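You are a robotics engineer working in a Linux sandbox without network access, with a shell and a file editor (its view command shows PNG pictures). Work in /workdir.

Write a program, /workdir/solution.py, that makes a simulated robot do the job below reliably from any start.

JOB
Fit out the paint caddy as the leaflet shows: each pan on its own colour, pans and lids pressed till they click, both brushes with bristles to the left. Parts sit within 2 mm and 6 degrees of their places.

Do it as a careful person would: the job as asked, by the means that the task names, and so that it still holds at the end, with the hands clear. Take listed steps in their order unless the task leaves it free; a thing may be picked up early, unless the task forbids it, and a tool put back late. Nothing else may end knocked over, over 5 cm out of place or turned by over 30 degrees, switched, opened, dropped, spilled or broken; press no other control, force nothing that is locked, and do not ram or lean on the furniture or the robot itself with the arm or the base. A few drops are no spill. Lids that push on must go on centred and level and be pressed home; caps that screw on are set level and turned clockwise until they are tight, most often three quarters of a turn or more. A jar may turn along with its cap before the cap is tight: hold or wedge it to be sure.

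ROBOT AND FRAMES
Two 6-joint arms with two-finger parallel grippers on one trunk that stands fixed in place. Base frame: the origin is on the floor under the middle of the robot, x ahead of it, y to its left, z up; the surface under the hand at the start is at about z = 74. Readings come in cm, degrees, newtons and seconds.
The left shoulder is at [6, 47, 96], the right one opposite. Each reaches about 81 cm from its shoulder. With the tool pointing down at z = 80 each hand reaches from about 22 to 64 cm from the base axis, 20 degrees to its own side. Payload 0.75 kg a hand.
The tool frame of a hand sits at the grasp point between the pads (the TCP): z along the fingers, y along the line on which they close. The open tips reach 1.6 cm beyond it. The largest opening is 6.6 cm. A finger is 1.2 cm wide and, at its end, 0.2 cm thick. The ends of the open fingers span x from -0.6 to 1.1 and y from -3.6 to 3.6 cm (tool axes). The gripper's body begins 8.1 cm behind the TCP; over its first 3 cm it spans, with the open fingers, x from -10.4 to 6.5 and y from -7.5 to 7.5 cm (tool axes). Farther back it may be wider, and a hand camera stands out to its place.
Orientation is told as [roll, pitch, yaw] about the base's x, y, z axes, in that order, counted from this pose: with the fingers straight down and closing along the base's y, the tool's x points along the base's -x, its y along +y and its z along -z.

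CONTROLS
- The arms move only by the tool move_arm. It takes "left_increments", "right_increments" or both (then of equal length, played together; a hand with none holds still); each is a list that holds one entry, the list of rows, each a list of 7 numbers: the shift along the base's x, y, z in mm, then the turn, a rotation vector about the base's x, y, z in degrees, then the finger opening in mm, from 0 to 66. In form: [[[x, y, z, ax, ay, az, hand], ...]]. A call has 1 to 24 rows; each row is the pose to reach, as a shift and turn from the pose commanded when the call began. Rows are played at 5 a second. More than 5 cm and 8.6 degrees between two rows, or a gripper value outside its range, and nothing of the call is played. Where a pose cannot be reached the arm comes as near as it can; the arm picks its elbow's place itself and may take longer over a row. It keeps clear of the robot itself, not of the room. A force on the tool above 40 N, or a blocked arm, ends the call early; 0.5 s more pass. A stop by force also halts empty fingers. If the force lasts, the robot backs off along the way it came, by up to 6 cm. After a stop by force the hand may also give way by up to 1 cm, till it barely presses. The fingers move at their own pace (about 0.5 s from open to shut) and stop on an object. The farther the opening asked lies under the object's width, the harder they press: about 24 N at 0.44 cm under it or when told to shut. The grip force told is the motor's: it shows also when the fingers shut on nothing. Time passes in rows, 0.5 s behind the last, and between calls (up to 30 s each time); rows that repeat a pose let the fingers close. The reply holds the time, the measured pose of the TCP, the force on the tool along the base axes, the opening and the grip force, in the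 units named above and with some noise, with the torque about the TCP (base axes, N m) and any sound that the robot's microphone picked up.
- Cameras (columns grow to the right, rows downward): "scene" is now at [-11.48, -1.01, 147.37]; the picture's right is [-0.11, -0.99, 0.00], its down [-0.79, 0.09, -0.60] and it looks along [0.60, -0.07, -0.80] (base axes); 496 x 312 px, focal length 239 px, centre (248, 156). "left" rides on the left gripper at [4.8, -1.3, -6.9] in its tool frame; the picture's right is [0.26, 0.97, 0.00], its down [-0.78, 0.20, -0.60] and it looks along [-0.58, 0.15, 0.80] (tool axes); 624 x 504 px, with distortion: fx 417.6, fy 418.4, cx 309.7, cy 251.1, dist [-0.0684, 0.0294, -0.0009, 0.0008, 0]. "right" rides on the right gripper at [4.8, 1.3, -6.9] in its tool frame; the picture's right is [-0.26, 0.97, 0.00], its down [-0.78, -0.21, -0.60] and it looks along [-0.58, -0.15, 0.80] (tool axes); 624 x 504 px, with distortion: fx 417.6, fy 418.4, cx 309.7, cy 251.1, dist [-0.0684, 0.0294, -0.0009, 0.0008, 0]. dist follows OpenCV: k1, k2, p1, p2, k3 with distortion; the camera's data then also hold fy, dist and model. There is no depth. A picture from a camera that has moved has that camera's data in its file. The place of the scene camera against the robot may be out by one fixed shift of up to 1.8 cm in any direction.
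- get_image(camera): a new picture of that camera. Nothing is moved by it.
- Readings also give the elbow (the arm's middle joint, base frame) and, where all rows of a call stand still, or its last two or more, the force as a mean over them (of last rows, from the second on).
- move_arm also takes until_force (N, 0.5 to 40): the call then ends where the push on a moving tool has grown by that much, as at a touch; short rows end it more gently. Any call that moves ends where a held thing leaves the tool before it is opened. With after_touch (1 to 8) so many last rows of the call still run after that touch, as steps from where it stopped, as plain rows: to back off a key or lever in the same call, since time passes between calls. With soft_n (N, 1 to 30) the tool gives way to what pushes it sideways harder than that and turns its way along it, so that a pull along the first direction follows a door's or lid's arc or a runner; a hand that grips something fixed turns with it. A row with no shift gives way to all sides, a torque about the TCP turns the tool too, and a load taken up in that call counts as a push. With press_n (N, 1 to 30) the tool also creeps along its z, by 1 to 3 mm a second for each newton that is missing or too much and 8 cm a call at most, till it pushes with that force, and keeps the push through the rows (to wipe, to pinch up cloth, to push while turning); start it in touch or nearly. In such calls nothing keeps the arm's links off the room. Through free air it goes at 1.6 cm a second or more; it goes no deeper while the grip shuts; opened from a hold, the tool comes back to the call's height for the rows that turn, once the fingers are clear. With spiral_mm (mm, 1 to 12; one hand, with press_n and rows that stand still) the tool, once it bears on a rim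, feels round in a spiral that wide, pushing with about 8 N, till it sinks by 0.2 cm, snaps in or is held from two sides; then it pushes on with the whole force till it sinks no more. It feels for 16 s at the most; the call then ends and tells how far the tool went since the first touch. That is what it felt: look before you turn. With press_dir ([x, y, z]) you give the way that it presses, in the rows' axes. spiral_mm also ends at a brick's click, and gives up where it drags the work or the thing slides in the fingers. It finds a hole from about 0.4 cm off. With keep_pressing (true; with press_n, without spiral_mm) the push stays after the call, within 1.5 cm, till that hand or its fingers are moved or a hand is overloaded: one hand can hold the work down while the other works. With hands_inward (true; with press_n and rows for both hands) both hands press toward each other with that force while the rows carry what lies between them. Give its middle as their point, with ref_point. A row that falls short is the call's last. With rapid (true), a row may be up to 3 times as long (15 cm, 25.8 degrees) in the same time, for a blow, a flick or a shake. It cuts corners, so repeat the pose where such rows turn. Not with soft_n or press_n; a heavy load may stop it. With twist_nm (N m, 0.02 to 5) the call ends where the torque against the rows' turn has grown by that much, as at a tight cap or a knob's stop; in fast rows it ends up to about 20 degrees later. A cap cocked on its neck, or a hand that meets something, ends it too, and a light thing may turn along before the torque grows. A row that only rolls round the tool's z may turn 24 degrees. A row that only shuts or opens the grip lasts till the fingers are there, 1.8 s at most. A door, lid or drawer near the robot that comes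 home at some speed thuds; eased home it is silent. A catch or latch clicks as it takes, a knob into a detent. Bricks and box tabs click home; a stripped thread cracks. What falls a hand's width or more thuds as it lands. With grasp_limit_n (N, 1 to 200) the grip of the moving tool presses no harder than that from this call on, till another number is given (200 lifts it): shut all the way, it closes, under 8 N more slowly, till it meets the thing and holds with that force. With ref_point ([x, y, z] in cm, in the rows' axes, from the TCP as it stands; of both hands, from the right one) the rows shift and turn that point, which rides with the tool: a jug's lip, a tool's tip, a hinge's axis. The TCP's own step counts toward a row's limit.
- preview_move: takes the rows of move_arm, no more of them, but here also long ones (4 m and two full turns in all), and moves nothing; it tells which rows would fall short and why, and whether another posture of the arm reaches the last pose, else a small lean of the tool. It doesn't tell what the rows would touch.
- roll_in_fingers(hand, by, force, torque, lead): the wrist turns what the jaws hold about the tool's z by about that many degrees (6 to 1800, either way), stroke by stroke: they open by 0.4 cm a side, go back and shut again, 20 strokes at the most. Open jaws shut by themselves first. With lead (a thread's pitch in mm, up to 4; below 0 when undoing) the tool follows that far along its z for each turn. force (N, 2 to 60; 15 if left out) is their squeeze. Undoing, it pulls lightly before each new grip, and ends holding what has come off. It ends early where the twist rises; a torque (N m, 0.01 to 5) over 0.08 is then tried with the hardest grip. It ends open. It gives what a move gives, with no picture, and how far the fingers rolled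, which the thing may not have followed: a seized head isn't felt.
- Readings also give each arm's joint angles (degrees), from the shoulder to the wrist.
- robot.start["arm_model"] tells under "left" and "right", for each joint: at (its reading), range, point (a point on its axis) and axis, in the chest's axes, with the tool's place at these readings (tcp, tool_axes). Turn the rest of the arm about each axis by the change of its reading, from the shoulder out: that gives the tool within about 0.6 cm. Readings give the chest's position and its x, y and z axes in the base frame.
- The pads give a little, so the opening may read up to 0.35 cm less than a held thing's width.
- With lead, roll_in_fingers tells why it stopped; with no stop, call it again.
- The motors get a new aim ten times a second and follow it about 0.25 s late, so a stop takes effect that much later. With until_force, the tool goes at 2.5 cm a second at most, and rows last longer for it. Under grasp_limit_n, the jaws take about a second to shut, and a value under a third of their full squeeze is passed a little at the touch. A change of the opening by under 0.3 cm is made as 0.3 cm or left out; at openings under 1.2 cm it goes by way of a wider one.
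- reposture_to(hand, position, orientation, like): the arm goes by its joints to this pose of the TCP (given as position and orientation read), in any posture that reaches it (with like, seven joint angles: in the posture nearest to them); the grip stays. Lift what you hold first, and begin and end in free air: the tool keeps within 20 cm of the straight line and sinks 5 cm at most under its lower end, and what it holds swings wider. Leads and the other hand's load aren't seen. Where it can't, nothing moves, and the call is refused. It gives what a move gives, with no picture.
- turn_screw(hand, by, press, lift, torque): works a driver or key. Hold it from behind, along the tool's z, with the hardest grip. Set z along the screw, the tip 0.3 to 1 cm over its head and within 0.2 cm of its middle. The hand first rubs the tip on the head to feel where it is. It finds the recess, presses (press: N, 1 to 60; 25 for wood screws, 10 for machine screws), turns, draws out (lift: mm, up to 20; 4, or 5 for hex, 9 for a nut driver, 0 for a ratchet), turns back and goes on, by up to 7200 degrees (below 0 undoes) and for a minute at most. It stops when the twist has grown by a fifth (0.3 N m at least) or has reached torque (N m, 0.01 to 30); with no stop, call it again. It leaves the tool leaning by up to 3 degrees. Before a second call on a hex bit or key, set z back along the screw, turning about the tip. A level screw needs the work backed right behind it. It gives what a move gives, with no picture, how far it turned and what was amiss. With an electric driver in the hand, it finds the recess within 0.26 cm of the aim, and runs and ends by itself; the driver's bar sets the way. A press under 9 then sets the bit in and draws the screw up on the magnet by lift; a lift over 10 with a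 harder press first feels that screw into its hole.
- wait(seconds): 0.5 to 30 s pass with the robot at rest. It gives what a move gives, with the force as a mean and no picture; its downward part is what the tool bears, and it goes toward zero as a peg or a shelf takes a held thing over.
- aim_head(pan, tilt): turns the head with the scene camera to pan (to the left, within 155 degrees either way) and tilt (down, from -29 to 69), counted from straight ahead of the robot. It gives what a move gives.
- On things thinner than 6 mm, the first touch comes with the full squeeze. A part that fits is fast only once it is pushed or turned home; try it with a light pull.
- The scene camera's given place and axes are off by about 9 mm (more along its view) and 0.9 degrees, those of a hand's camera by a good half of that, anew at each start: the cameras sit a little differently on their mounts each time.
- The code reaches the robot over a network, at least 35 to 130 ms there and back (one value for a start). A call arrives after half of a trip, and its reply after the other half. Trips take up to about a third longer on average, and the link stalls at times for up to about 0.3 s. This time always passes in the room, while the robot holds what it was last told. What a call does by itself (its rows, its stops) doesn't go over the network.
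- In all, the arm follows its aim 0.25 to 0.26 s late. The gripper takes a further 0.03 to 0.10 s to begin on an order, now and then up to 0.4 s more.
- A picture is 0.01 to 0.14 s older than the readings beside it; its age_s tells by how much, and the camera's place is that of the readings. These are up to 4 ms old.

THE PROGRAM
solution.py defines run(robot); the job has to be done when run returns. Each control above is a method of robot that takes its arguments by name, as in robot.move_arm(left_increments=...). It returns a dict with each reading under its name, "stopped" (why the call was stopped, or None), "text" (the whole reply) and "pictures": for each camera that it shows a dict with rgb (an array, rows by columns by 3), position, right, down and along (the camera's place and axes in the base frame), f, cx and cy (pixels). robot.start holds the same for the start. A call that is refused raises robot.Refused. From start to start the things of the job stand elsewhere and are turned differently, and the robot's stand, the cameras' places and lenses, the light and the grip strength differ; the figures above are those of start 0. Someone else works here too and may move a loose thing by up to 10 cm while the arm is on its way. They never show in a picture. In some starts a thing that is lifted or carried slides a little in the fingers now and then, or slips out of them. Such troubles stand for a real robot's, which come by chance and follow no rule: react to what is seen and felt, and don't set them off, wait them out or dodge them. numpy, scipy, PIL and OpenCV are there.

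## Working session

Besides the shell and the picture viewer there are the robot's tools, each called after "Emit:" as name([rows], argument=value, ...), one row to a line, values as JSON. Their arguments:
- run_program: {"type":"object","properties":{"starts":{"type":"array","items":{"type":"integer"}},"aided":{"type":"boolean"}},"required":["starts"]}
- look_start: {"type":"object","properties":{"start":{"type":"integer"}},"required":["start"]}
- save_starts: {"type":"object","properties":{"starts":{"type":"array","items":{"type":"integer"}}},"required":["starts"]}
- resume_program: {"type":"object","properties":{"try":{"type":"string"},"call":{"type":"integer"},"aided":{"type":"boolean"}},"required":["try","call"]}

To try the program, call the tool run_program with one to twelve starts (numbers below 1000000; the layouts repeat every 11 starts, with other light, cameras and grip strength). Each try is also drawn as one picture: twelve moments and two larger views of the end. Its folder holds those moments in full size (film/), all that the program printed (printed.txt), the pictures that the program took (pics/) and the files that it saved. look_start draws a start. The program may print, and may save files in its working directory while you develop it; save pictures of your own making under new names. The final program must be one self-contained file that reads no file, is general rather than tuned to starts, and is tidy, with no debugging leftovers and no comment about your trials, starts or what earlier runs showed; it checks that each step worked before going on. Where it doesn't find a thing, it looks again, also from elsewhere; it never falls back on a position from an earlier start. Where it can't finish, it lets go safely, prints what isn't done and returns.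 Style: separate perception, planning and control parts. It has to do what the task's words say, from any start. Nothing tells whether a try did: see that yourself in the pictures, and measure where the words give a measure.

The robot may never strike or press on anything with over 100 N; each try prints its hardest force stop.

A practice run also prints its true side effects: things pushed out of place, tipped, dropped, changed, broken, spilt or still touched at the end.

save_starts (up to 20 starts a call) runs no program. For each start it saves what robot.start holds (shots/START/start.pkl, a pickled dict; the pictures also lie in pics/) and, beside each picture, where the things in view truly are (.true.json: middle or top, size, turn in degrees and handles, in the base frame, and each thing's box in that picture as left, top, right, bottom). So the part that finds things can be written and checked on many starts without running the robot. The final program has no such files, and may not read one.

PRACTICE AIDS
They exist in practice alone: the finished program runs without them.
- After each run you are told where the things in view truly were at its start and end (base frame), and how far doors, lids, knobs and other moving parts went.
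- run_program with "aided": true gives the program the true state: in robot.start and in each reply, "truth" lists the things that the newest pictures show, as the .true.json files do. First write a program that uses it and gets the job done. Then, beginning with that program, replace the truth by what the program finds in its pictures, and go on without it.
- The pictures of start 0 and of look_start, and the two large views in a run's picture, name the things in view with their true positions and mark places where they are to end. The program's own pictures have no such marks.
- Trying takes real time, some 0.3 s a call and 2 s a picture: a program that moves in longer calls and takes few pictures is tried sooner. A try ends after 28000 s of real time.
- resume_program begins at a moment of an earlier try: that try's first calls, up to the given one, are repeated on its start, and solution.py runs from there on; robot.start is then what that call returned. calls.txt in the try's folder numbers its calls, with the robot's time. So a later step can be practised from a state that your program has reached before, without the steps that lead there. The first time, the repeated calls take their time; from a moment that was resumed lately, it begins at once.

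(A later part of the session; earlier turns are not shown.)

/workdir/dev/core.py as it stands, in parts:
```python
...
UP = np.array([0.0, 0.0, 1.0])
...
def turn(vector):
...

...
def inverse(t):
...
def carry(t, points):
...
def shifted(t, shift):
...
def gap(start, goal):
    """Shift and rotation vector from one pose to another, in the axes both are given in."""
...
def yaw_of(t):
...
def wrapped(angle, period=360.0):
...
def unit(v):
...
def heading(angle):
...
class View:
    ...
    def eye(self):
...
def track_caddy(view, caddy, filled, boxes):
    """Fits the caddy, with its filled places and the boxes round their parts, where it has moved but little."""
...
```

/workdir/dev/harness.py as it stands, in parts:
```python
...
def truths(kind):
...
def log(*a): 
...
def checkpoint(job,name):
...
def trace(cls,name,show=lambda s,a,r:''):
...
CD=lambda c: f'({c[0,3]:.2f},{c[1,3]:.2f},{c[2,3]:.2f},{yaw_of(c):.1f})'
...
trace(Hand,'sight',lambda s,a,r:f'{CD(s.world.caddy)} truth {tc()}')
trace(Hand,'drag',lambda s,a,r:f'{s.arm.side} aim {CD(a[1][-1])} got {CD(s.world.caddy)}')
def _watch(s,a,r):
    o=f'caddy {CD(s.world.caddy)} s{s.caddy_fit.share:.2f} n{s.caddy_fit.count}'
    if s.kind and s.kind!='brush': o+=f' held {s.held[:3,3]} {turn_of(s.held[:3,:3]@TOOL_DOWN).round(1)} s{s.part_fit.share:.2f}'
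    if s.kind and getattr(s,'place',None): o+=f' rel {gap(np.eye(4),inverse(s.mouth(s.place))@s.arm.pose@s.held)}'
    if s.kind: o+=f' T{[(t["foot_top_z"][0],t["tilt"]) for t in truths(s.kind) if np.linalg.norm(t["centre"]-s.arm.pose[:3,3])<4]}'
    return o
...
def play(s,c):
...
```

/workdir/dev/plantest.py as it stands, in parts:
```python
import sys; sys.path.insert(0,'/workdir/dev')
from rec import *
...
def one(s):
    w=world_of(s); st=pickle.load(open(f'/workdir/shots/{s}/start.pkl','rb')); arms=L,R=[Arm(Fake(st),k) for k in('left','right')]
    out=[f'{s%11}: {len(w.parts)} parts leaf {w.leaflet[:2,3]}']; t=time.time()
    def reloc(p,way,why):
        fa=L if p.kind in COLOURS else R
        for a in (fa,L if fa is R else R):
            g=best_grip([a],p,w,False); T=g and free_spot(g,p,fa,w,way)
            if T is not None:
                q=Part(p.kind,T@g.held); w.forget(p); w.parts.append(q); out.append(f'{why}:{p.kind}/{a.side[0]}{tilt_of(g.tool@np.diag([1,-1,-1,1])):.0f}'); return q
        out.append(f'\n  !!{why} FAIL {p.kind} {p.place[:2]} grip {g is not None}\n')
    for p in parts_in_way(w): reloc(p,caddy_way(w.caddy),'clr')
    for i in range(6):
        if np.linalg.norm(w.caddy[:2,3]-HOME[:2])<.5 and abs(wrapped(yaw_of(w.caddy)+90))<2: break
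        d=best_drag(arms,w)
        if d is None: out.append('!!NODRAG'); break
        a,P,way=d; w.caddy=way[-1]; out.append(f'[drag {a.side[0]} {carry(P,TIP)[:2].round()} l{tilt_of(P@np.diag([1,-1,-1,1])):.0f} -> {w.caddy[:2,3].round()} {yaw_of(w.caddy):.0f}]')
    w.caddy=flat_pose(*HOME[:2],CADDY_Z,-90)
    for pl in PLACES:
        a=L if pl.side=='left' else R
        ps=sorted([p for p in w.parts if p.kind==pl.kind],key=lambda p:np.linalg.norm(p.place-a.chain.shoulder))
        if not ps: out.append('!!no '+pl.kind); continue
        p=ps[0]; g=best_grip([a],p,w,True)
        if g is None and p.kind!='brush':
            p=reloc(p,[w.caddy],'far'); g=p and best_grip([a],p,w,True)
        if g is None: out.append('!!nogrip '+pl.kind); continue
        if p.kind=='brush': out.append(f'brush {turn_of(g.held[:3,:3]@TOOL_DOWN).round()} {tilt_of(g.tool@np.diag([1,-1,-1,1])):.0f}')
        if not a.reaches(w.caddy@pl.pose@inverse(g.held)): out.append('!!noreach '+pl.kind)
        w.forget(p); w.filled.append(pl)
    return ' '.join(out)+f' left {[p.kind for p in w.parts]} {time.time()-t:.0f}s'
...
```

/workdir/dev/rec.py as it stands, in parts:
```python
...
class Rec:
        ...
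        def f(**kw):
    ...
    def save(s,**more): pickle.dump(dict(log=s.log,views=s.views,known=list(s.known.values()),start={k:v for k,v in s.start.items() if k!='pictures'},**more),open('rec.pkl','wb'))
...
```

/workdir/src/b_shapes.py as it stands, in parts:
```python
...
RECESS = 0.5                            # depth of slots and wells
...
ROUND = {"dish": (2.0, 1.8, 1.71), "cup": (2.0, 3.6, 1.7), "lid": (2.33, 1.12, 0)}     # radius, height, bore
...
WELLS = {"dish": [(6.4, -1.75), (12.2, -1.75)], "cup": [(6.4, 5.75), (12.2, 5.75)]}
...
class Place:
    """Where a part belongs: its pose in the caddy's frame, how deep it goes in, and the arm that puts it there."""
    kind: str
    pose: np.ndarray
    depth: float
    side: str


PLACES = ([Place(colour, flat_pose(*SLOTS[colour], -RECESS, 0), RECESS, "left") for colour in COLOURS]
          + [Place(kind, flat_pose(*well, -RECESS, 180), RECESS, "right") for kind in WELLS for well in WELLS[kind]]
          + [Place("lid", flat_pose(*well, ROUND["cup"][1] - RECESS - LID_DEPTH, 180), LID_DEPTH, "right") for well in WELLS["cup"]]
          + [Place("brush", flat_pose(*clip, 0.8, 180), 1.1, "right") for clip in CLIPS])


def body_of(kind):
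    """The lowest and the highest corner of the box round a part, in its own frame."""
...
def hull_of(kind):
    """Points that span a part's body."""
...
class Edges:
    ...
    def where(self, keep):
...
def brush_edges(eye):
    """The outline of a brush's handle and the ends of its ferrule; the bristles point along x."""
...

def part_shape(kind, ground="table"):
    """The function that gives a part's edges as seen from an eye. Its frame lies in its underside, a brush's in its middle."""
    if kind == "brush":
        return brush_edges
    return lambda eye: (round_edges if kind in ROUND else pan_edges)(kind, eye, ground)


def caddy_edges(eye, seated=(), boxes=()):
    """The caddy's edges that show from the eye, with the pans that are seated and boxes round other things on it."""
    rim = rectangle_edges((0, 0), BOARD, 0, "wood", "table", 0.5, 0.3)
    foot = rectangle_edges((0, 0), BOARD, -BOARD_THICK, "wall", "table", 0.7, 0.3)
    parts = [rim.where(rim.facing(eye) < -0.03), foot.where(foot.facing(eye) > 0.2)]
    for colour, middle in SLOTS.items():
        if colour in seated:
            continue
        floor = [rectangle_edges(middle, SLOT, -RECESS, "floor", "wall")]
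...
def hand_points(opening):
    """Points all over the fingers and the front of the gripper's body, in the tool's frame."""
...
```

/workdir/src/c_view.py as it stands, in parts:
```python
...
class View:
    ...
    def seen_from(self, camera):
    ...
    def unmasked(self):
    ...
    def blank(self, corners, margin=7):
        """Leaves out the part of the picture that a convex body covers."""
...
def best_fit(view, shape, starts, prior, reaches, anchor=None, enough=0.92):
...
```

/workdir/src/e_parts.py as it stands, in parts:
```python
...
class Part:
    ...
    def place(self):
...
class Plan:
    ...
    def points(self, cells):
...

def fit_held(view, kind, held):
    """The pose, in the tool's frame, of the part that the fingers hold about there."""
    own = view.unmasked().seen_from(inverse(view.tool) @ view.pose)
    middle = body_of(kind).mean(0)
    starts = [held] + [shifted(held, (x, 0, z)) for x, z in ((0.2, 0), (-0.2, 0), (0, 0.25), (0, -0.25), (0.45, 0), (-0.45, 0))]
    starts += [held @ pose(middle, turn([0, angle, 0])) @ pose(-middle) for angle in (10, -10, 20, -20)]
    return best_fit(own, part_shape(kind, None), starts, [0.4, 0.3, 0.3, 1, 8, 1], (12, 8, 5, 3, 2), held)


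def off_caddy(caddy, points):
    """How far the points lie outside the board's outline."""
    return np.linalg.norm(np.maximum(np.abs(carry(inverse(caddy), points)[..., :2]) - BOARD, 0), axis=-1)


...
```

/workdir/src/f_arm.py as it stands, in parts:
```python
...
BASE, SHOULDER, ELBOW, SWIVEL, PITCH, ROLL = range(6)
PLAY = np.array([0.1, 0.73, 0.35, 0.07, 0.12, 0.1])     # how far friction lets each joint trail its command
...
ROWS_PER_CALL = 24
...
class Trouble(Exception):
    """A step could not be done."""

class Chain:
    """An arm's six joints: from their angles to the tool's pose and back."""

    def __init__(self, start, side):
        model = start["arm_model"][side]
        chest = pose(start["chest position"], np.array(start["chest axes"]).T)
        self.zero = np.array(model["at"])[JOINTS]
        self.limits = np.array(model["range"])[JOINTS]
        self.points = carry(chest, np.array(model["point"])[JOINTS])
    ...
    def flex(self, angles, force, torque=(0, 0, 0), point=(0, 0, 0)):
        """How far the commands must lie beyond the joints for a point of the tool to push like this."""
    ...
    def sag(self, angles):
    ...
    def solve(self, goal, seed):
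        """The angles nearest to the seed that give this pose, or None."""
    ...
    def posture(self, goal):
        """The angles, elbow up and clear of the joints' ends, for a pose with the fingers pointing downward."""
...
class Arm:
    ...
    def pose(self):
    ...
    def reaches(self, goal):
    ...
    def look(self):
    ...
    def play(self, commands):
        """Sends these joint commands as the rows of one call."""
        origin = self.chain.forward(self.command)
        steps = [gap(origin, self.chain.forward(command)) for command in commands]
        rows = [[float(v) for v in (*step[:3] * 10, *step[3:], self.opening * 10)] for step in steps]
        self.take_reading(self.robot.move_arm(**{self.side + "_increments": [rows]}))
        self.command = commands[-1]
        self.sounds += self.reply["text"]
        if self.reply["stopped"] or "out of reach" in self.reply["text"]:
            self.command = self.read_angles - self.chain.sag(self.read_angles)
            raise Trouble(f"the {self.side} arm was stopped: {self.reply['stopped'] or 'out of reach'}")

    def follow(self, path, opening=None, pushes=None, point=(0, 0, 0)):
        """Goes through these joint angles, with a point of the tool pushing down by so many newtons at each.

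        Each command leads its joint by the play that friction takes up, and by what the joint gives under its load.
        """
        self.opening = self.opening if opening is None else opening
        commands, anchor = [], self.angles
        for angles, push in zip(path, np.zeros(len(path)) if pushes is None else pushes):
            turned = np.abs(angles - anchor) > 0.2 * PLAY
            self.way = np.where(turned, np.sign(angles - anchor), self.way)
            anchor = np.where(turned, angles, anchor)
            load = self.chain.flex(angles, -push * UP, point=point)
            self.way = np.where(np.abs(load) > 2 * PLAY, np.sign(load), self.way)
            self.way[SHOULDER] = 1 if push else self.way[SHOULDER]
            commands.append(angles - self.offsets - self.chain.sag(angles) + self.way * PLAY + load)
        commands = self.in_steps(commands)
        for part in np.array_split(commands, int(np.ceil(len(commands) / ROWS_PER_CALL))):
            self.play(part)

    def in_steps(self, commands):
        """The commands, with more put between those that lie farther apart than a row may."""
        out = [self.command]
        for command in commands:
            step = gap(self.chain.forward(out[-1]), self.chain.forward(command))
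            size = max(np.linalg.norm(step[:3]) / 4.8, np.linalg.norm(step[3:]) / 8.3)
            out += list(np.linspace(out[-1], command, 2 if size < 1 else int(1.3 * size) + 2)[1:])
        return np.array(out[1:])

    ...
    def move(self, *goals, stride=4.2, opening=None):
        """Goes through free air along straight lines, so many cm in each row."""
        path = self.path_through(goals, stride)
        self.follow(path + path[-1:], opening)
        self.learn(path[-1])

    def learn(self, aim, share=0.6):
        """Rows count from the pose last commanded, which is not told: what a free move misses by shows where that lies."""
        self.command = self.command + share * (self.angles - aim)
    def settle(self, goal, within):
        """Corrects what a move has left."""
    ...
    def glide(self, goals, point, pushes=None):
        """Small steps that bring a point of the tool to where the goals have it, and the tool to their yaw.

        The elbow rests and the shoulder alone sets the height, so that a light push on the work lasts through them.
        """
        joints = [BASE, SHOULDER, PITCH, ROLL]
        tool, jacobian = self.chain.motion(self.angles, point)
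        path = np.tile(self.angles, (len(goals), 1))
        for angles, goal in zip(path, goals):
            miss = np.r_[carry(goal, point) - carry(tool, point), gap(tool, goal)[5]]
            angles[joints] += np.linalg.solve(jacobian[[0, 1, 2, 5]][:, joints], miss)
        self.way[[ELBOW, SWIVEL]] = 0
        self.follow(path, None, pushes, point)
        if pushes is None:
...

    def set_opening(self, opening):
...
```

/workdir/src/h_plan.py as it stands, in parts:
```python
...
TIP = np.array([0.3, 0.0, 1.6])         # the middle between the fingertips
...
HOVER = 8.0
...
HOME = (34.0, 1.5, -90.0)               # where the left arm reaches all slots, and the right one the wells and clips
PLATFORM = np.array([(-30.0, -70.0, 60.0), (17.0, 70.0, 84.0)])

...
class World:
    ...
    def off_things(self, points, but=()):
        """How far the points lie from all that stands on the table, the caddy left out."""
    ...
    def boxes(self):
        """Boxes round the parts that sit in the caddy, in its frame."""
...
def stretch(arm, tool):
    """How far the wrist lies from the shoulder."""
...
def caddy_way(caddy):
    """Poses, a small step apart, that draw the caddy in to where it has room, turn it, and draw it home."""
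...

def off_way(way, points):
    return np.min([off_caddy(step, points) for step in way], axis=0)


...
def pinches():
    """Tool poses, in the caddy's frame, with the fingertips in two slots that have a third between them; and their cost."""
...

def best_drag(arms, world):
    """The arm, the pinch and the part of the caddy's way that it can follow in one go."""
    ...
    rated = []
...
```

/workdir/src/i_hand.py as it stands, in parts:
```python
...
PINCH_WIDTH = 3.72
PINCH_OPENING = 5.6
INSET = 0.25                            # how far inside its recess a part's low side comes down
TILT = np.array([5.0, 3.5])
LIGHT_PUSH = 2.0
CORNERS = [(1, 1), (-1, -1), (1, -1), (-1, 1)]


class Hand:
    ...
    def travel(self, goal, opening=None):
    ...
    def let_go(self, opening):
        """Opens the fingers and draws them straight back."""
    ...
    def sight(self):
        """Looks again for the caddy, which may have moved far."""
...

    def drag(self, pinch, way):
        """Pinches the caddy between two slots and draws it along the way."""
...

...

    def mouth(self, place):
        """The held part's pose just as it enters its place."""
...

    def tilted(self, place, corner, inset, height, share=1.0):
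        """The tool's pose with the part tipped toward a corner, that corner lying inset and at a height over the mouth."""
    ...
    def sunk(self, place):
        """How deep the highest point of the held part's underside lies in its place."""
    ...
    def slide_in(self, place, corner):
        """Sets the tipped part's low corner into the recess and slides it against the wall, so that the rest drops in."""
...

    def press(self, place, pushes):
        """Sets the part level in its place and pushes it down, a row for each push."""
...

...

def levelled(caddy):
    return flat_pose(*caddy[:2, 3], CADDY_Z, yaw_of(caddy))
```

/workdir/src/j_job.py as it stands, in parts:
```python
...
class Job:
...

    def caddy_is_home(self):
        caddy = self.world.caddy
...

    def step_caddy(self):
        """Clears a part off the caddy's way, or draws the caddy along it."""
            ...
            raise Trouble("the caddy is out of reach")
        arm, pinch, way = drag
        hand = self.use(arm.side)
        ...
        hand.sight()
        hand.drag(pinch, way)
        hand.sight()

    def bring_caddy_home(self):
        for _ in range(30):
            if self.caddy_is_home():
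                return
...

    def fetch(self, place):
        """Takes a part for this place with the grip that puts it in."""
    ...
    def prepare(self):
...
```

View /workdir/tmp/a.png

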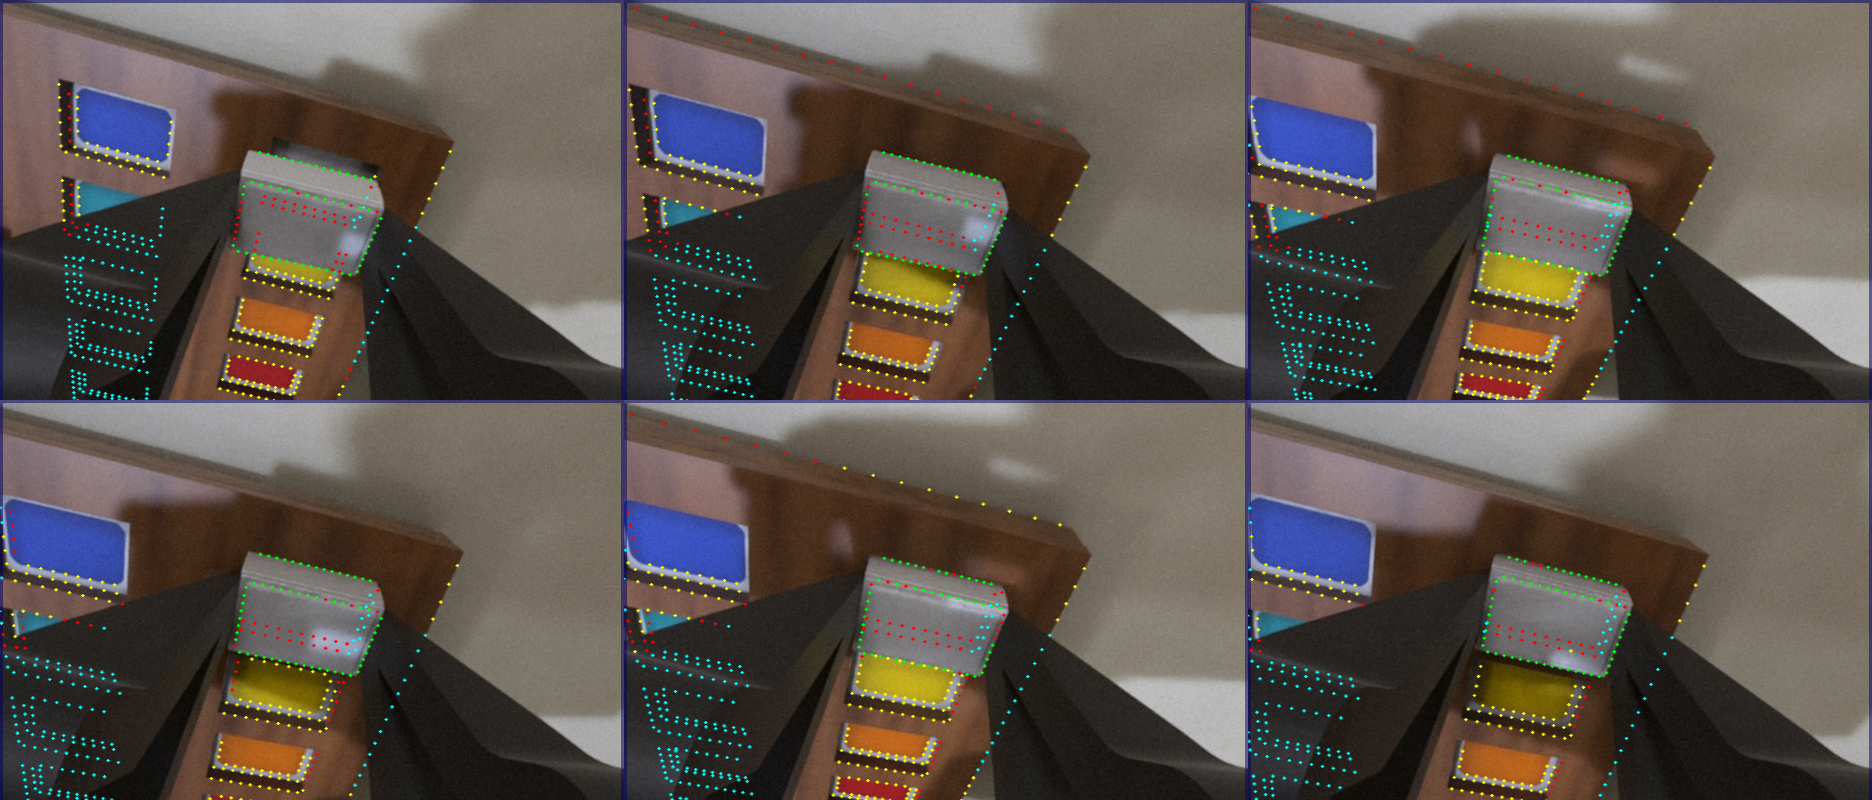

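```bash
cd /workdir && python3 - <<'E'
p='src/f_arm.py'; s=open(p).read()
a=s.index('        if self.reply["stopped"] or "out of reach"'); b=s.index('    def in_steps')
s=s[:a]+'''        if self.reply["stopped"] or "out of reach" in self.reply["text"]:
            self.command = self.read_angles - self.chain.sag(self.read_angles)
        if self.reply["stopped"]:
            raise Trouble(f"the {self.side} arm was {self.reply['stopped']}")

    def follow(self, path, opening=None, loads=None, point=(0, 0, 0)):
        """Goes through these joint angles; the loads are the force and torque that a point of the tool is to put on its work.

        Each command leads its joint by the play that friction takes up, and by what the joint gives under the load.
        """
        self.opening = self.opening if opening is None else opening
        commands, anchor = [], self.angles
        for angles, load in zip(path, np.zeros((len(path), 6)) if loads is None else loads):
            turned = np.abs(angles - anchor) > 0.2 * PLAY
            self.way = np.where(turned, np.sign(angles - anchor), self.way)
            anchor = np.where(turned, angles, anchor)
            give = self.chain.flex(angles, load[:3], load[3:], point)
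            if load[2]:
                self.way = np.where((np.abs(give) > 2 * PLAY) | (np.arange(6) == SHOULDER), np.sign(give), self.way)
            commands.append(angles - self.offsets - self.chain.sag(angles) + self.way * PLAY + give)
        commands = self.in_steps(commands)
        for part in np.array_split(commands, int(np.ceil(len(commands) / ROWS_PER_CALL))):
            self.play(part)

'''+s[b:]
s=s.replace('''        self.follow(path + path[-1:], opening)
        self.learn(path[-1])
''','''        self.follow(path + path[-1:], opening)
        if np.linalg.norm(gap(self.pose, goals[-1]) / (1, 1, 1, 4, 4, 4)) > 3:
            raise Trouble(f"the {self.side} arm did not get to {goals[-1][:3, 3].round(1)}")
        self.learn(path[-1])
''')
s=s.replace("self.follow(path, None, pushes, point)","self.follow(path, None, None if pushes is None else downward(pushes), point)")
s=s.replace('''class Chain:''','''def downward(pushes):
    return np.outer(pushes, (0, 0, -1, 0, 0, 0))


class Chain:''')
open(p,'w').write(s)

p='src/b_shapes.py'; s=open(p).read()
a=s.index('def part_shape'); b=s.index('def caddy_edges')
s=s[:a]+'''def part_shape(kind, ground="table", buried=-1.0):
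    """The function that gives a part's edges, above the height to which it is buried, as seen from an eye.

    A part's frame lies in its underside, a brush's in its middle.
    """
    def shape(eye):
        edges = brush_edges(eye) if kind == "brush" else (round_edges if kind in ROUND else pan_edges)(kind, eye, ground)
        return edges.where(edges.points[:, 2] > buried)
    return shape


'''+s[b:]
s=s.replace('''    side: str


PLACES''','''    side: str

    @property
    def buried(self):
        return RECESS + 0.1 if self.pose[2, 3] < 0 else -1.0


PLACES''')
open(p,'w').write(s)

p='src/e_parts.py'; s=open(p).read()
a=s.index('def fit_held'); b=s.index('def off_caddy')
s=s[:a]+'''def fit_held(view, kind, held, buried):
    """The pose, in the tool's frame, of the part that the fingers hold about there."""
    own = (view if kind == "brush" else view.unmasked()).seen_from(inverse(view.tool) @ view.pose)
    middle = body_of(kind).mean(0)
    starts = [held] + [shifted(held, (x, 0, z)) for x, z in ((0.2, 0), (-0.2, 0), (0, 0.25), (0, -0.25), (0.45, 0), (-0.45, 0))]
    starts += [held @ pose(middle, turn([0, angle, 0])) @ pose(-middle) for angle in (10, -10, 20, -20)]
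    prior = [0.02, 0.3, 0.03, 0.1, 0.5, 0.3] if kind == "brush" else [0.4, 0.3, 0.3, 1, 8, 1]
    return best_fit(own, part_shape(kind, None, buried), starts, prior, (12, 8, 5, 3, 2), held, 0.8)


def fit_placed(view, caddy, place):
    """The pose, from its place on, of the part that sits about there."""
    own = view.seen_from(inverse(caddy @ place.pose) @ view.pose)
    starts = [np.eye(4)] + [pose((*way[:2], z)) for z in (0, 0.4) for way in 0.3 * heading(np.arange(4) * 90.0)]
    return best_fit(own, part_shape(place.kind, None, place.buried), starts, [0.4, 0.4, 0.3, 3, 3, 3], (10, 7, 5, 3, 2), np.eye(4), 0.8)


'''+s[b:]
open(p,'w').write(s)

p='src/h_plan.py'; s=open(p).read()
s=s.replace('''def off_way(way, points):''','''def is_home(caddy, slack=1.0):
    return np.linalg.norm(caddy[:2, 3] - HOME[:2]) < 1.2 * slack and abs(wrapped(yaw_of(caddy) - HOME[2])) < 4 * slack


def off_way(way, points):''')
a=s.index('def best_drag')
s=s[:a]+'''def drag_path(arm, world, pinch, way):
    """The arm's joint angles for as much of the way as it can follow with this pinch."""
    path, hand = [], hand_points(6.0)
    for step in way:
        angles = arm.chain.posture(step @ pinch) if stretch(arm, step @ pinch) < 59.2 else None
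        if angles is None or (path and np.abs(angles - path[-1]).max() > 30) or world.off_things(carry(step @ pinch, hand)).min() < 0.5:
            break
        path.append(angles)
    return path


def best_drag(arms, world):
    """The arm and the pinch that take the caddy farthest along its way in one go."""
    way = [world.caddy] + caddy_way(world.caddy)
    rated = []
    for arm in arms:
        for pinch, cost in pinches():
            steps = next((k for k, step in enumerate(way) if stretch(arm, step @ pinch) > 59.2), len(way))
            rated.append((cost - steps, steps, arm, pinch))
    best = (np.inf, None)
    for bound, most, arm, pinch in sorted(rated, key=lambda item: item[0]):
        if bound >= best[0]:
            break
        path = drag_path(arm, world, pinch, way)
        if len(path) > 2 and arm.reaches(world.caddy @ pinch @ pose((0, 0, -HOVER))):
            cost = bound + most - len(path) + max(abs(path[-1][ROLL]) - 120, 0) / 15
            best = min(best, (cost, (arm, pinch)), key=lambda item: item[0])
    return best[1]


def drag_loads(way, count):
    """The force and torque that friction on the table asks for at each step of the way."""
    steps = np.array([gap(a, b) for a, b in zip(way, way[1:count])])
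    slides = unit(np.c_[steps[:, :2], np.radians(steps[:, 5]) * FRICTION_RADIUS]) * CADDY_FRICTION
    loads = np.zeros((count, 6))
    loads[1:, [0, 1, 5]] = slides * (1, 1, FRICTION_RADIUS / 100)
    return loads


'''
s=s.replace('''PLATFORM = np''','''CADDY_FRICTION = 9.0                    # N
FRICTION_RADIUS = 12.0
PLATFORM = np''')
open(p,'w').write(s)

p='src/i_hand.py'; s=open(p).read()
a=s.index('    def drag(self'); b=s.index('    def mouth(self')
s=s[:a]+'''    def drag(self, pinch):
        """Pinches the caddy between two slots and draws it as far toward home as the arm can."""
        arm, world = self.arm, self.world
        grip = world.caddy @ pinch
        arm.move(shifted(grip, 1.2 * UP), stride=2.5, opening=PINCH_OPENING)
        arm.settle(shifted(grip, 1.2 * UP), 0.25)
        arm.move(shifted(grip, -0.2 * UP), stride=0.5)
        arm.set_opening(PINCH_WIDTH - 1.0)
        square, width = inverse(world.caddy) @ arm.pose, arm.width
        pinch, tips = square, carry(square, TIP)
        try:
            if abs(width - PINCH_WIDTH) > 0.4:
                raise Trouble("the fingers did not close on the caddy")
            for _ in range(4):
                way = [world.caddy] + caddy_way(world.caddy)
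                path = drag_path(arm, world, pinch, way)
                if len(path) < 3 or is_home(world.caddy, 0.6) or not width - 0.2 < arm.width < PINCH_OPENING - 0.5:
                    break
                loads = drag_loads(way, len(path))
                arm.follow(path + path[-1:], None, np.r_[loads, loads[-1:]], inverse(pinch)[:3, 3])
                lag = np.sign(loads[:, 5].sum()) * max(arm.width - width, 0) / PRYING
                pinch = pose(tips, turn([0, 0, lag])) @ pose(-tips) @ square
                world.caddy = levelled(arm.pose @ inverse(pinch))
            arm.follow([arm.angles] * 2)
        finally:
            self.let_go(PINCH_OPENING)

    def watch(self, buried=-1.0):
        """Takes a picture and brings the poses of the caddy and of the held part up to date."""
        view = self.arm.look()
        if self.kind:
            self.part_fit = fit = fit_held(view, self.kind, self.held, buried)
            if fit.share > 0.45:
                self.held = fit.pose
            view.blank(carry(view.tool @ self.held, hull_of(self.kind)))
        self.caddy_fit = fit = track_caddy(view, self.world.caddy, self.world.filled, self.world.boxes())
        if fit.share < 0.45 or fit.count < 30:
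            raise Trouble("the caddy is not where it was")
        self.world.caddy = fit.pose
        return view

'''+s[b:]
a=s.index('    def press(self'); b=s.index('def levelled')
s=s[:a]+'''    def press(self, place, push):
        """Sets the part level in its place, pushes it down and eases off. Tells whether it clicked."""
        arm = self.arm
        goal = arm.chain.solve(self.world.caddy @ place.pose @ inverse(self.held), arm.angles)
        pushes = np.r_[LIGHT_PUSH, np.arange(LIGHT_PUSH, push, 3.0), [push] * 3, push / 2, 1, 1]
        path = [arm.angles + (goal - arm.angles) * min(1.0, (row + 1) / 3) for row in range(len(pushes))]
        arm.sounds = ""
        arm.follow(path, None, downward(pushes), self.held[:3, 3])
        return "snap" in arm.sounds or "click" in arm.sounds

    def enter(self, place, corner):
        """Tries to bring the part, which hovers over its place, into it. Tells whether it sank."""
        self.watch()
        self.slide_in(place, corner)
        self.watch(place.buried)
        return self.sunk(place) > 0.08

    def put_in(self, place):
        """Puts the held part into its place and, if it is one that clicks, presses it till it does."""
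        corners = np.array({"brush": [(0, 0)], "lid": [(1, 0), (-1, 0)], "cup": [(1, 0), (-1, 0)], "dish": [(1, 0), (-1, 0)]}.get(self.kind, CORNERS), float)
        self.travel(self.tilted(place, corners[0], INSET, 1.3))
        for attempt in range(8):
            if self.enter(place, corners[attempt % len(corners)]):
                if self.kind in WELLS:
                    return self.press(place, 4.0)
                if any(self.press(place, push) for push in FIRM_PUSHES):
                    return
            self.arm.move(shifted(self.arm.pose, (self.sunk(place) + 1.3) * UP), stride=0.6)
        raise Trouble(f"the {self.kind} does not go into its place")


'''+s[b:]
s=s.replace('''LIGHT_PUSH = 2.0
''','''LIGHT_PUSH = 2.0
FIRM_PUSHES = (9.0, 12.0, 15.0, 18.0, 21.0)
''').replace('''INSET = 0.25 ''','''PRYING = 0.038                          # how far each degree that the caddy lags the hand's turn opens the fingers
INSET = 0.25 ''')
open(p,'w').write(s)

p='src/j_job.py'; s=open(p).read()
a=s.index('    def caddy_is_home'); b=s.index('    def step_caddy')
s=s[:a]+s[b:]
s=s.replace("self.caddy_is_home()","is_home(self.world.caddy)").replace("arm, pinch, way = drag","arm, pinch = drag").replace("hand.drag(pinch, way)\n        hand.sight()","try:\n            hand.drag(pinch)\n        finally:\n            hand.sight()")
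open(p,'w').write(s)
p='dev/harness.py'; s=open(p).read()
s=s.replace("aim {CD(a[1][-1])} got","got")
s+='''trace(Hand,'press',lambda s,a,r:f'{a[1]} {r} F{s.arm.reply[s.arm.side+"_wrist_force"]} rel {gap(np.eye(4),inverse(s.world.caddy@a[0].pose)@s.arm.pose@s.held)}')
trace(Hand,'enter',lambda s,a,r:f'{s.kind} {a[1]} {r} sunk {s.sunk(a[0]):.2f}')
'''
open(p,'w').write(s)
p='dev/plantest.py'; s=open(p).read()
s=s.replace("a,P,way=d; w.caddy=way[-1];","a,P=d; way=[w.caddy]+caddy_way(w.caddy); n=len(drag_path(a,w,P,way)); drag_loads(way,n); w.caddy=way[n-1];")
open(p,'w').write(s)
E
./build.sh; python3 dev/plantest.py | cut -c1-150 | tail -4
cat > solution.py <<'E'
import sys; sys.path.insert(0,'/workdir/dev')
from harness import *
def run(robot):
    robot=Rec(robot); job=Job(robot); w=job.world
    try:
        job.prepare(); checkpoint(job,'home')
        for i,pl in enumerate(PLACES[:18]):
            h=job.hands[pl.side]; job.fetch(pl); h.place=pl; checkpoint(job,f'held{i}')
            h.put_in(pl); h.let_go(h.width+1.0); w.filled.append(pl); v=h.watch(); f=fit_placed(v,w.caddy,pl)
            log('PLACED',pl.kind,gap(np.eye(4),f.pose),f'{f.share:.2f}',[(t["foot_top_z"],t["tilt"]) for t in truths(pl.kind)]); checkpoint(job,f'done{i}')
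    except Exception: log(traceback.format_exc())
    finally: robot.save()
E
```

```text
7: 20 parts leaf [76.76 -5.67] clr:purple/l0 clr:green/l0 clr:red/l8 clr:cup/r0 [drag r [-2. -0.] l10 -> [37.  2.] -128] [drag l [-2. -0.] l0 -> [34. 
8: 21 parts leaf [76.16  9.59] clr:cup/r0 clr:red/l0 [drag l [-8. -0.] l30 -> [34.  2.] -90] far:teal/l15 far:gold/l26 brush [0. 0. 0.] 26 brush [-0. 
9: 20 parts leaf [68.75  6.13] clr:blue/l0 clr:red/l0 clr:purple/l0 [drag r [-2. -0.] l10 -> [34.  2.] -90] far:teal/l34 far:gold/l26 brush [0. 8. 0.]
10: 20 parts leaf [73.4   1.22] clr:red/l8 clr:green/l0 clr:red/l15 clr:purple/l0 [drag r [-2. -0.] l20 -> [34.  2.] -90] far:teal/l44 far:dish/r38 fa
```

Emit:
run_program(starts=[0,7,5], aided=true)

```text
start 0: the program ran to its end; ended at 258 s after 148 calls; force stops 1, the hardest at 41 N; side effects: pc caddy is still touched; pc white is still touched; picture: runs/021_start0/film.png
truly, at the start (base frame, cm): paint caddy middle [47.9, -3.4, 75.6], turned -95.0 degrees; steel water cup middle [47.0, -39.5, 75.8], turned -2.0 degrees; china mixing dish middle [48.0, -33.5, 74.9], turned 165.0 degrees; pocket brush middle [70.2, -23.7, 76.0], turned -178.0 degrees; steel water cup middle [48.1, -24.9, 75.8], turned 90.0 degrees; china mixing dish middle [53.0, -48.3, 74.9], turned 135.0 degrees; pocket brush middle [74.5, -23.5, 76.0], turned -178.0 degrees; white paint pan middle [46.8, 34.5, 74.8], turned -165.0 degrees; yellow paint pan middle [34.7, 33.8, 74.8], turned 124.0 degrees; orange paint pan middle [55.4, 21.3, 74.8], turned -80.0 degrees; red paint pan middle [47.8, 18.9, 74.8], turned 125.0 degrees; pink paint pan middle [48.4, 43.7, 74.8], turned -109.0 degrees; purple paint pan middle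 [37.7, 25.8, 74.8], turned 96.0 degrees; blue paint pan middle [63.0, 24.0, 74.8], turned -102.0 degrees; teal paint pan middle [54.1, 37.1, 74.8], turned 131.0 degrees; green paint pan middle [40.9, 20.0, 74.8], turned -86.0 degrees
truly, at the end (base frame, cm): paint caddy middle [33.9, 1.5, 75.6], turned -93.0 degrees; steel water cup middle [47.0, -39.5, 75.8], turned -2.0 degrees; china mixing dish middle [48.0, -33.5, 74.9], turned 165.0 degrees; pocket brush middle [70.2, -23.7, 76.0], turned -178.0 degrees; steel water cup middle [48.1, -24.9, 75.8], turned 90.0 degrees; china mixing dish middle [53.0, -48.3, 74.9], turned 135.0 degrees; pocket brush middle [74.5, -23.5, 76.0], turned -178.0 degrees; white paint pan middle [40.3, 14.8, 76.6], turned 87.0 degrees; yellow paint pan middle [34.7, 33.8, 74.8], turned 124.0 degrees; red paint pan middle [29.3, 25.9, 74.8], turned 139.0 degrees; pink paint pan middle [48.4, 43.7, 74.8], turned -109.0 degrees; purple paint pan middle [37.7, 25.8, 74.8], turned 96.0 degrees; teal paint pan middle [54.1, 37.1, 74.8], turned 131.0 degrees; green paint pan middle [46.0, 25.9, 74.8], turned -117.0 degrees; gold paint pan middle [62.5, 14.3, 74.8], turned 82.0 degrees; brown paint pan middle [39.0, 49.6, 74.8], turned 121.0 degrees

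start 7: the program ran to its end; ended at 347 s after 194 calls; force stops 1, the hardest at 43 N; side effects: pc caddy is still touched; pc white is still touched; picture: runs/021_start7/film.png
truly, at the start (base frame, cm): paint caddy middle [55.1, -8.7, 75.6], turned 91.0 degrees; steel water cup middle [70.2, -23.7, 75.8], turned 44.0 degrees; china mixing dish middle [34.1, -37.4, 74.9], turned 84.0 degrees; pocket brush middle [61.1, -37.0, 76.0], turned 176.0 degrees; steel water cup middle [32.9, -11.6, 75.8], turned -121.0 degrees; china mixing dish middle [72.2, -54.4, 74.9], turned -156.0 degrees; pocket brush middle [65.5, -37.2, 76.0], turned 176.0 degrees; white paint pan middle [53.3, 33.0, 74.8], turned -120.0 degrees; yellow paint pan middle [44.9, 28.5, 74.8], turned -60.0 degrees; orange paint pan middle [63.2, 25.2, 74.8], turned -9.0 degrees; red paint pan middle [51.7, 12.4, 74.8], turned -102.0 degrees; pink paint pan middle [61.4, 33.0, 74.8], turned -48.0 degrees; purple paint pan middle [41.6, 10.5, 74.8], turned 91.0 degrees; blue paint pan middle [57.7, 18.8, 74.8], turned -104.0 degrees; teal paint pan middle [72.5, 29.0, 74.8], turned 168.0 degrees; green paint pan middle [45.6, 16.4, 74.8], turned 173.0 degrees
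truly, at the end (base frame, cm): paint caddy middle [34.7, 1.7, 75.6], turned -88.0 degrees; steel water cup middle [70.2, -23.7, 75.8], turned 44.0 degrees; china mixing dish middle [34.1, -37.4, 74.9], turned 84.0 degrees; pocket brush middle [61.1, -37.0, 76.0], turned 176.0 degrees; steel water cup middle [28.5, -22.6, 75.8], turned -82.0 degrees; china mixing dish middle [72.2, -54.4, 74.9], turned -156.0 degrees; pocket brush middle [65.5, -37.2, 76.0], turned 176.0 degrees; white paint pan middle [40.0, 15.7, 76.6], turned 94.0 degrees; yellow paint pan middle [44.9, 28.5, 74.8], turned -60.0 degrees; orange paint pan middle [63.2, 25.2, 74.8], turned -9.0 degrees; purple paint pan middle [30.0, 25.5, 74.8], turned 49.0 degrees; teal paint pan middle [72.5, 29.0, 74.8], turned 168.0 degrees; green paint pan middle [37.6, 27.0, 74.8], turned 148.0 degrees; brown paint pan middle [46.3, 38.5, 74.8], turned -168.0 degrees; water cup lid middle [41.3, -31.5, 74.6], turned -136.0 degrees; water cup lid middle [41.9, -45.9, 74.6], turned -139.0 degrees

start 5: the program ran to its end; ended at 411 s after 247 calls; force stops 0; side effects: pc purple is still touched; picture: runs/021_start5/film.png
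truly, at the start (base frame, cm): paint caddy middle [47.8, 2.4, 75.6], turned -1.0 degrees; steel water cup middle [36.8, -34.2, 75.8], turned -126.0 degrees; china mixing dish middle [46.1, -41.6, 74.9], turned -141.0 degrees; pocket brush middle [66.4, -34.7, 76.0], turned -176.0 degrees; steel water cup middle [42.9, -12.2, 75.8], turned -103.0 degrees; china mixing dish middle [68.3, -21.6, 74.9], turned -25.0 degrees; pocket brush middle [70.7, -34.3, 76.0], turned -176.0 degrees; white paint pan middle [47.4, 31.2, 74.8], turned -138.0 degrees; orange paint pan middle [45.0, 16.8, 74.8], turned 138.0 degrees; red paint pan middle [51.1, 17.3, 74.8], turned -114.0 degrees; pink paint pan middle [62.9, 37.5, 74.8], turned -37.0 degrees; purple paint pan middle [27.7, 7.7, 74.8], turned -100.0 degrees; blue paint pan middle [49.3, 25.3, 74.8], turned -86.0 degrees; teal paint pan middle [51.3, 36.9, 74.8], turned -107.0 degrees; green paint pan middle [35.6, 22.5, 74.8], turned 70.0 degrees; gold paint pan middle [57.6, 24.6, 74.8], turned -78.0 degrees
truly, at the end (base frame, cm): paint caddy middle [34.4, 1.6, 75.6], turned -89.0 degrees; steel water cup middle [36.8, -34.2, 75.8], turned -126.0 degrees; china mixing dish middle [46.1, -41.6, 74.9], turned -141.0 degrees; pocket brush middle [66.4, -34.7, 76.0], turned -176.0 degrees; steel water cup middle [43.9, -25.4, 75.8], turned -86.0 degrees; china mixing dish middle [68.3, -21.6, 74.9], turned -25.0 degrees; pocket brush middle [70.7, -34.3, 76.0], turned -176.0 degrees; white paint pan middle [40.0, 15.0, 76.1], turned 91.0 degrees; yellow paint pan middle [40.1, 12.1, 76.1], turned -89.0 degrees; orange paint pan middle [40.2, 9.2, 76.1], turned 91.0 degrees; red paint pan middle [40.2, 6.3, 76.1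], turned -89.0 degrees; pink paint pan middle [40.3, 3.4, 76.1], turned -89.0 degrees; purple paint pan middle [41.9, 25.4, 74.8], turned -120.0 degrees; blue paint pan middle [49.3, 25.3, 74.8], turned -86.0 degrees; teal paint pan middle [51.3, 36.9, 74.8], turned -107.0 degrees; green paint pan middle [31.6, 25.3, 74.8], turned 50.0 degrees
```

```bash
cd /workdir; for s in 0 7 5; do echo == $s; grep -v -e CHECKP -e 'watch' -e close_look -e 'take [a-z]* w' -e 'press .* False' -e 'heard: snap' runs/021_start$s/trace.txt | cut -c1-130; done
```

```text
== 0
[50] survey right 8 parts; off [('black', -1), ('teal', -1), ('orange', -1), ('purple', -1), ('gold', -1), ('pink', -1), ('red', -
[67] survey left 20 parts; off [('cup', -1), ('dish', 1)]
[70] inspect [ 46. -40.] -> ['cup(46.8,-39.9) s0.88 d24']
[80] set_down green(46.4,25.5) s1.00 d60
[89] set_down red(29.9,25.6) s1.00 d60
[92] sight (48.11,-3.61,75.80,-95.7) truth [([47.9, -3.4], -95.0)]
[101] drag right got (34.23,1.42,75.80,-92.1)
[102] sight (34.14,1.45,75.80,-93.8) truth [([33.9, 1.5], -93.0)]
[114] enter white [1. 1.] True sunk 0.21
[127] enter white [-1. -1.] False sunk 0.01
[133] enter white [ 1. -1.] False sunk 0.08
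[139] enter white [-1.  1.] False sunk 0.08
[144] enter white [1. 1.] True sunk 0.22
[148]    TEXT stopped in row 9 (left hand): the force on the tool passed its limit at 41 N (the readings are from after the stop);
[148] press TROUBLE the left arm was stopped in row 9 (left hand): the force on the tool passed its limit at 41 N (the readings ar
[148] Traceback (most recent call last):
  File "solution.py", line 9, in run
    ~~~~~~~~^^^^
  File "/workdir/dev/core.py", line 1668, in put_in
    if any(self.press(place, push) for push in FIRM_PUSHES):
       ~~~^^^^^^^^^^^^^^^^^^^^^^^^^^^^^^^^^^^^^^^^^^^^^^^^^
  File "/workdir/dev/core.py", line 1668, in <genexpr>
    if any(self.press(place, push) for push in FIRM_PUSHES):
           ~~~~~~~~~~^^^^^^^^^^^^^
  File "/workdir/dev/harness.py", line 24, in g
    try: r=f(s,*a,**k)
           ~^^^^^^^^^^
  File "/workdir/dev/core.py", line 1650, in press
    arm.follow(path, None, downward(pushes), self.held[:3, 3])
    ~~~~~~~~~~^^^^^^^^^^^^^^^^^^^^^^^^^^^^^^^^^^^^^^^^^^^^^^^^
  File "/workdir/dev/core.py", line 1059, in follow
    self.play(part)
    ~~~~~~~~~^^^^^^
  File "/workdir/dev/harness.py", line 48, in play
    try: _play(s,c)
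         ~~~~~^^^^^
  File "/workdir/dev/core.py", line 1040, in play
    raise Trouble(f"the {self.side} arm was {self.reply['stopped']}")
core.Trouble: the left arm was stopped in row 9 (left hand): the force on the tool passed its limit at 41 N (the readings are from

== 7
[51] survey right 12 parts; off [('teal', -1), ('pink', -1), ('brown', -1), ('black', -1), ('orange', -1), ('gold', -1), ('white',
[68] survey left 20 parts; off []
[77] set_down green(37.5,27.0) s1.00 d60
[86] set_down purple(29.9,25.5) s1.00 d60
[98] set_down red(53.9,25.6) s1.00 d60
[108] set_down cup(28.4,-22.6) s1.00 d60
[110] sight (54.91,-8.67,75.80,90.7) truth [([55.1, -8.7], 91.0)]
[122] drag right got (37.24,1.37,75.80,-141.5)
[123] sight (37.04,1.45,75.80,-144.0) truth [([37.3, 1.5], -144.0)]
[126] sight (37.16,1.50,75.80,-144.1) truth [([37.3, 1.5], -144.0)]
[136] drag left got (34.49,1.69,75.80,-85.6)
[137] sight (35.00,1.74,75.80,-85.2) truth [([35.2, 1.8], -85.0)]
[139] sight (35.01,1.76,75.80,-85.1) truth [([35.2, 1.8], -85.0)]
[149] drag left got (34.45,1.68,75.80,-87.5)
[150] sight (34.53,1.62,75.80,-87.7) truth [([34.7, 1.7], -88.0)]
[161] enter white [1. 1.] True sunk 0.26
[171] enter white [-1. -1.] False sunk -0.07
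[176] enter white [ 1. -1.] False sunk -0.05
[183] enter white [-1.  1.] False sunk 0.00
[190] enter white [1. 1.] True sunk 0.10
[194]    TEXT stopped in row 10 (left hand): the force on the tool passed its limit at 43 N (the readings are from after the stop)
[194] press TROUBLE the left arm was stopped in row 10 (left hand): the force on the tool passed its limit at 43 N (the readings a
[194] Traceback (most recent call last):
  File "solution.py", line 9, in run
    ~~~~~~~~^^^^
  File "/workdir/dev/core.py", line 1668, in put_in
    if any(self.press(place, push) for push in FIRM_PUSHES):
       ~~~^^^^^^^^^^^^^^^^^^^^^^^^^^^^^^^^^^^^^^^^^^^^^^^^^
  File "/workdir/dev/core.py", line 1668, in <genexpr>
    if any(self.press(place, push) for push in FIRM_PUSHES):
           ~~~~~~~~~~^^^^^^^^^^^^^
  File "/workdir/dev/harness.py", line 24, in g
    try: r=f(s,*a,**k)
           ~^^^^^^^^^^
  File "/workdir/dev/core.py", line 1650, in press
    arm.follow(path, None, downward(pushes), self.held[:3, 3])
    ~~~~~~~~~~^^^^^^^^^^^^^^^^^^^^^^^^^^^^^^^^^^^^^^^^^^^^^^^^
  File "/workdir/dev/core.py", line 1059, in follow
    self.play(part)
    ~~~~~~~~~^^^^^^
  File "/workdir/dev/harness.py", line 48, in play
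    try: _play(s,c)
         ~~~~~^^^^^
  File "/workdir/dev/core.py", line 1040, in play
    raise Trouble(f"the {self.side} arm was {self.reply['stopped']}")
core.Trouble: the left arm was stopped in row 10 (left hand): the force on the tool passed its limit at 43 N (the readings are fro

== 5
[47] survey right 10 parts; off [('blue', -1), ('teal', -1), ('orange', -1), ('brown', -1), ('pink', -1), ('gold', -1), ('black', 
[65] survey left 20 parts; off []
[74] set_down green(31.6,25.4) s1.00 d60
[84] set_down purple(42.0,25.5) s1.00 d60
[95] set_down orange(43.4,37.6) s1.00 d60
[105] set_down cup(43.5,-25.5) s1.00 d60
[114] set_down lid(36.0,-24.0) s1.00 d60
[117] sight (47.62,2.32,75.80,-1.0) truth [([47.8, 2.4], -1.0)]
[128] drag left got (34.37,1.47,75.80,-87.0)
[129] sight (34.76,1.46,75.80,-83.3) truth [([34.9, 1.4], -83.0)]
[131] sight (34.76,1.50,75.80,-83.3) truth [([34.9, 1.4], -83.0)]
[142] drag left got (34.36,1.69,75.80,-86.0)
[143] sight (34.44,1.61,75.80,-84.0) truth [([34.6, 1.6], -84.0)]
[145] sight (34.41,1.62,75.80,-84.0) truth [([34.6, 1.6], -84.0)]
[154] drag left got (34.16,1.64,75.80,-89.9)
[155] sight (34.26,1.61,75.80,-89.2) truth [([34.4, 1.5], -89.0)]
[165] enter white [1. 1.] True sunk 0.19
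[166] press 9.0 True F[1.0, -2.1, 8.2] rel [ 0.05 -0.   -0.09  0.02 -0.37 -0.02]
[169] PLACED white [-0.02 -0.02  0.09 -0.13  0.09 -0.11] 1.00 [([75.3, 76.9], 0)]
[181] enter yellow [1. 1.] True sunk 0.16
[182] press 9.0 True F[-2.7, 2.5, 10.8] rel [-0.05 -0.02 -0.   -0.2   0.02 -0.22]
[185] PLACED yellow [ 0.03  0.01 -0.04  0.19  0.39 -0.05] 1.00 [([75.3, 76.9], 0)]
[196] enter orange [1. 1.] True sunk 0.15
[197] press 9.0 True F[-4.3, 5.2, 8.5] rel [-0.05 -0.04 -0.01 -0.21  0.06  0.12]
[200] PLACED orange [ 0.02  0.01 -0.02  0.21  0.27  0.14] 1.00 [([75.3, 76.9], 0)]
[213] enter red [1. 1.] True sunk 0.11
[214] press 9.0 True F[-3.9, 4.9, 9.2] rel [-0.07 -0.04  0.02 -0.32  0.32 -0.21]
[217] PLACED red [ 0.    0.    0.01  0.21  0.36 -0.31] 1.00 [([75.3, 76.9], 0)]
[232] enter pink [1. 1.] False sunk 0.02
[238] enter pink [-1. -1.] True sunk 0.16
[239] press 9.0 True F[3.6, -3.6, 7.6] rel [-0.12 -0.04  0.06 -0.18  0.32  0.03]
[242] PLACED pink [0.01 0.   0.02 0.15 0.08 0.01] 1.00 [([75.3, 76.9], 0)]
[247] Traceback (most recent call last):
  File "solution.py", line 9, in run
    ~~~~~~~~^^^^
  File "/workdir/dev/core.py", line 1663, in put_in
    self.travel(self.tilted(place, corners[0], INSET, 1.3))
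    ~~~~~~~~~~~^^^^^^^^^^^^^^^^^^^^^^^^^^^^^^^^^^^^^^^^^^^^
  File "/workdir/dev/core.py", line 1532, in travel
    self.arm.move(*route(self.arm, self.world, goal, points), opening=opening)
                   ~~~~~^^^^^^^^^^^^^^^^^^^^^^^^^^^^^^^^^^^^
  File "/workdir/dev/core.py", line 1401, in route
    path = arm.path_through(before + after)
  File "/workdir/dev/core.py", line 1092, in path_through
    path += self.path_to(goal, path[-1], stride)
            ~~~~~~~~~~~~^^^^^^^^^^^^^^^^^^^^^^^^
  File "/workdir/dev/core.py", line 1074, in path_to
    raise Trouble(f"the {self.side} arm cannot reach {goal[:3, 3].round(1)}")
core.Trouble: the left arm cannot reach [40.1  0.3 81.1]
```

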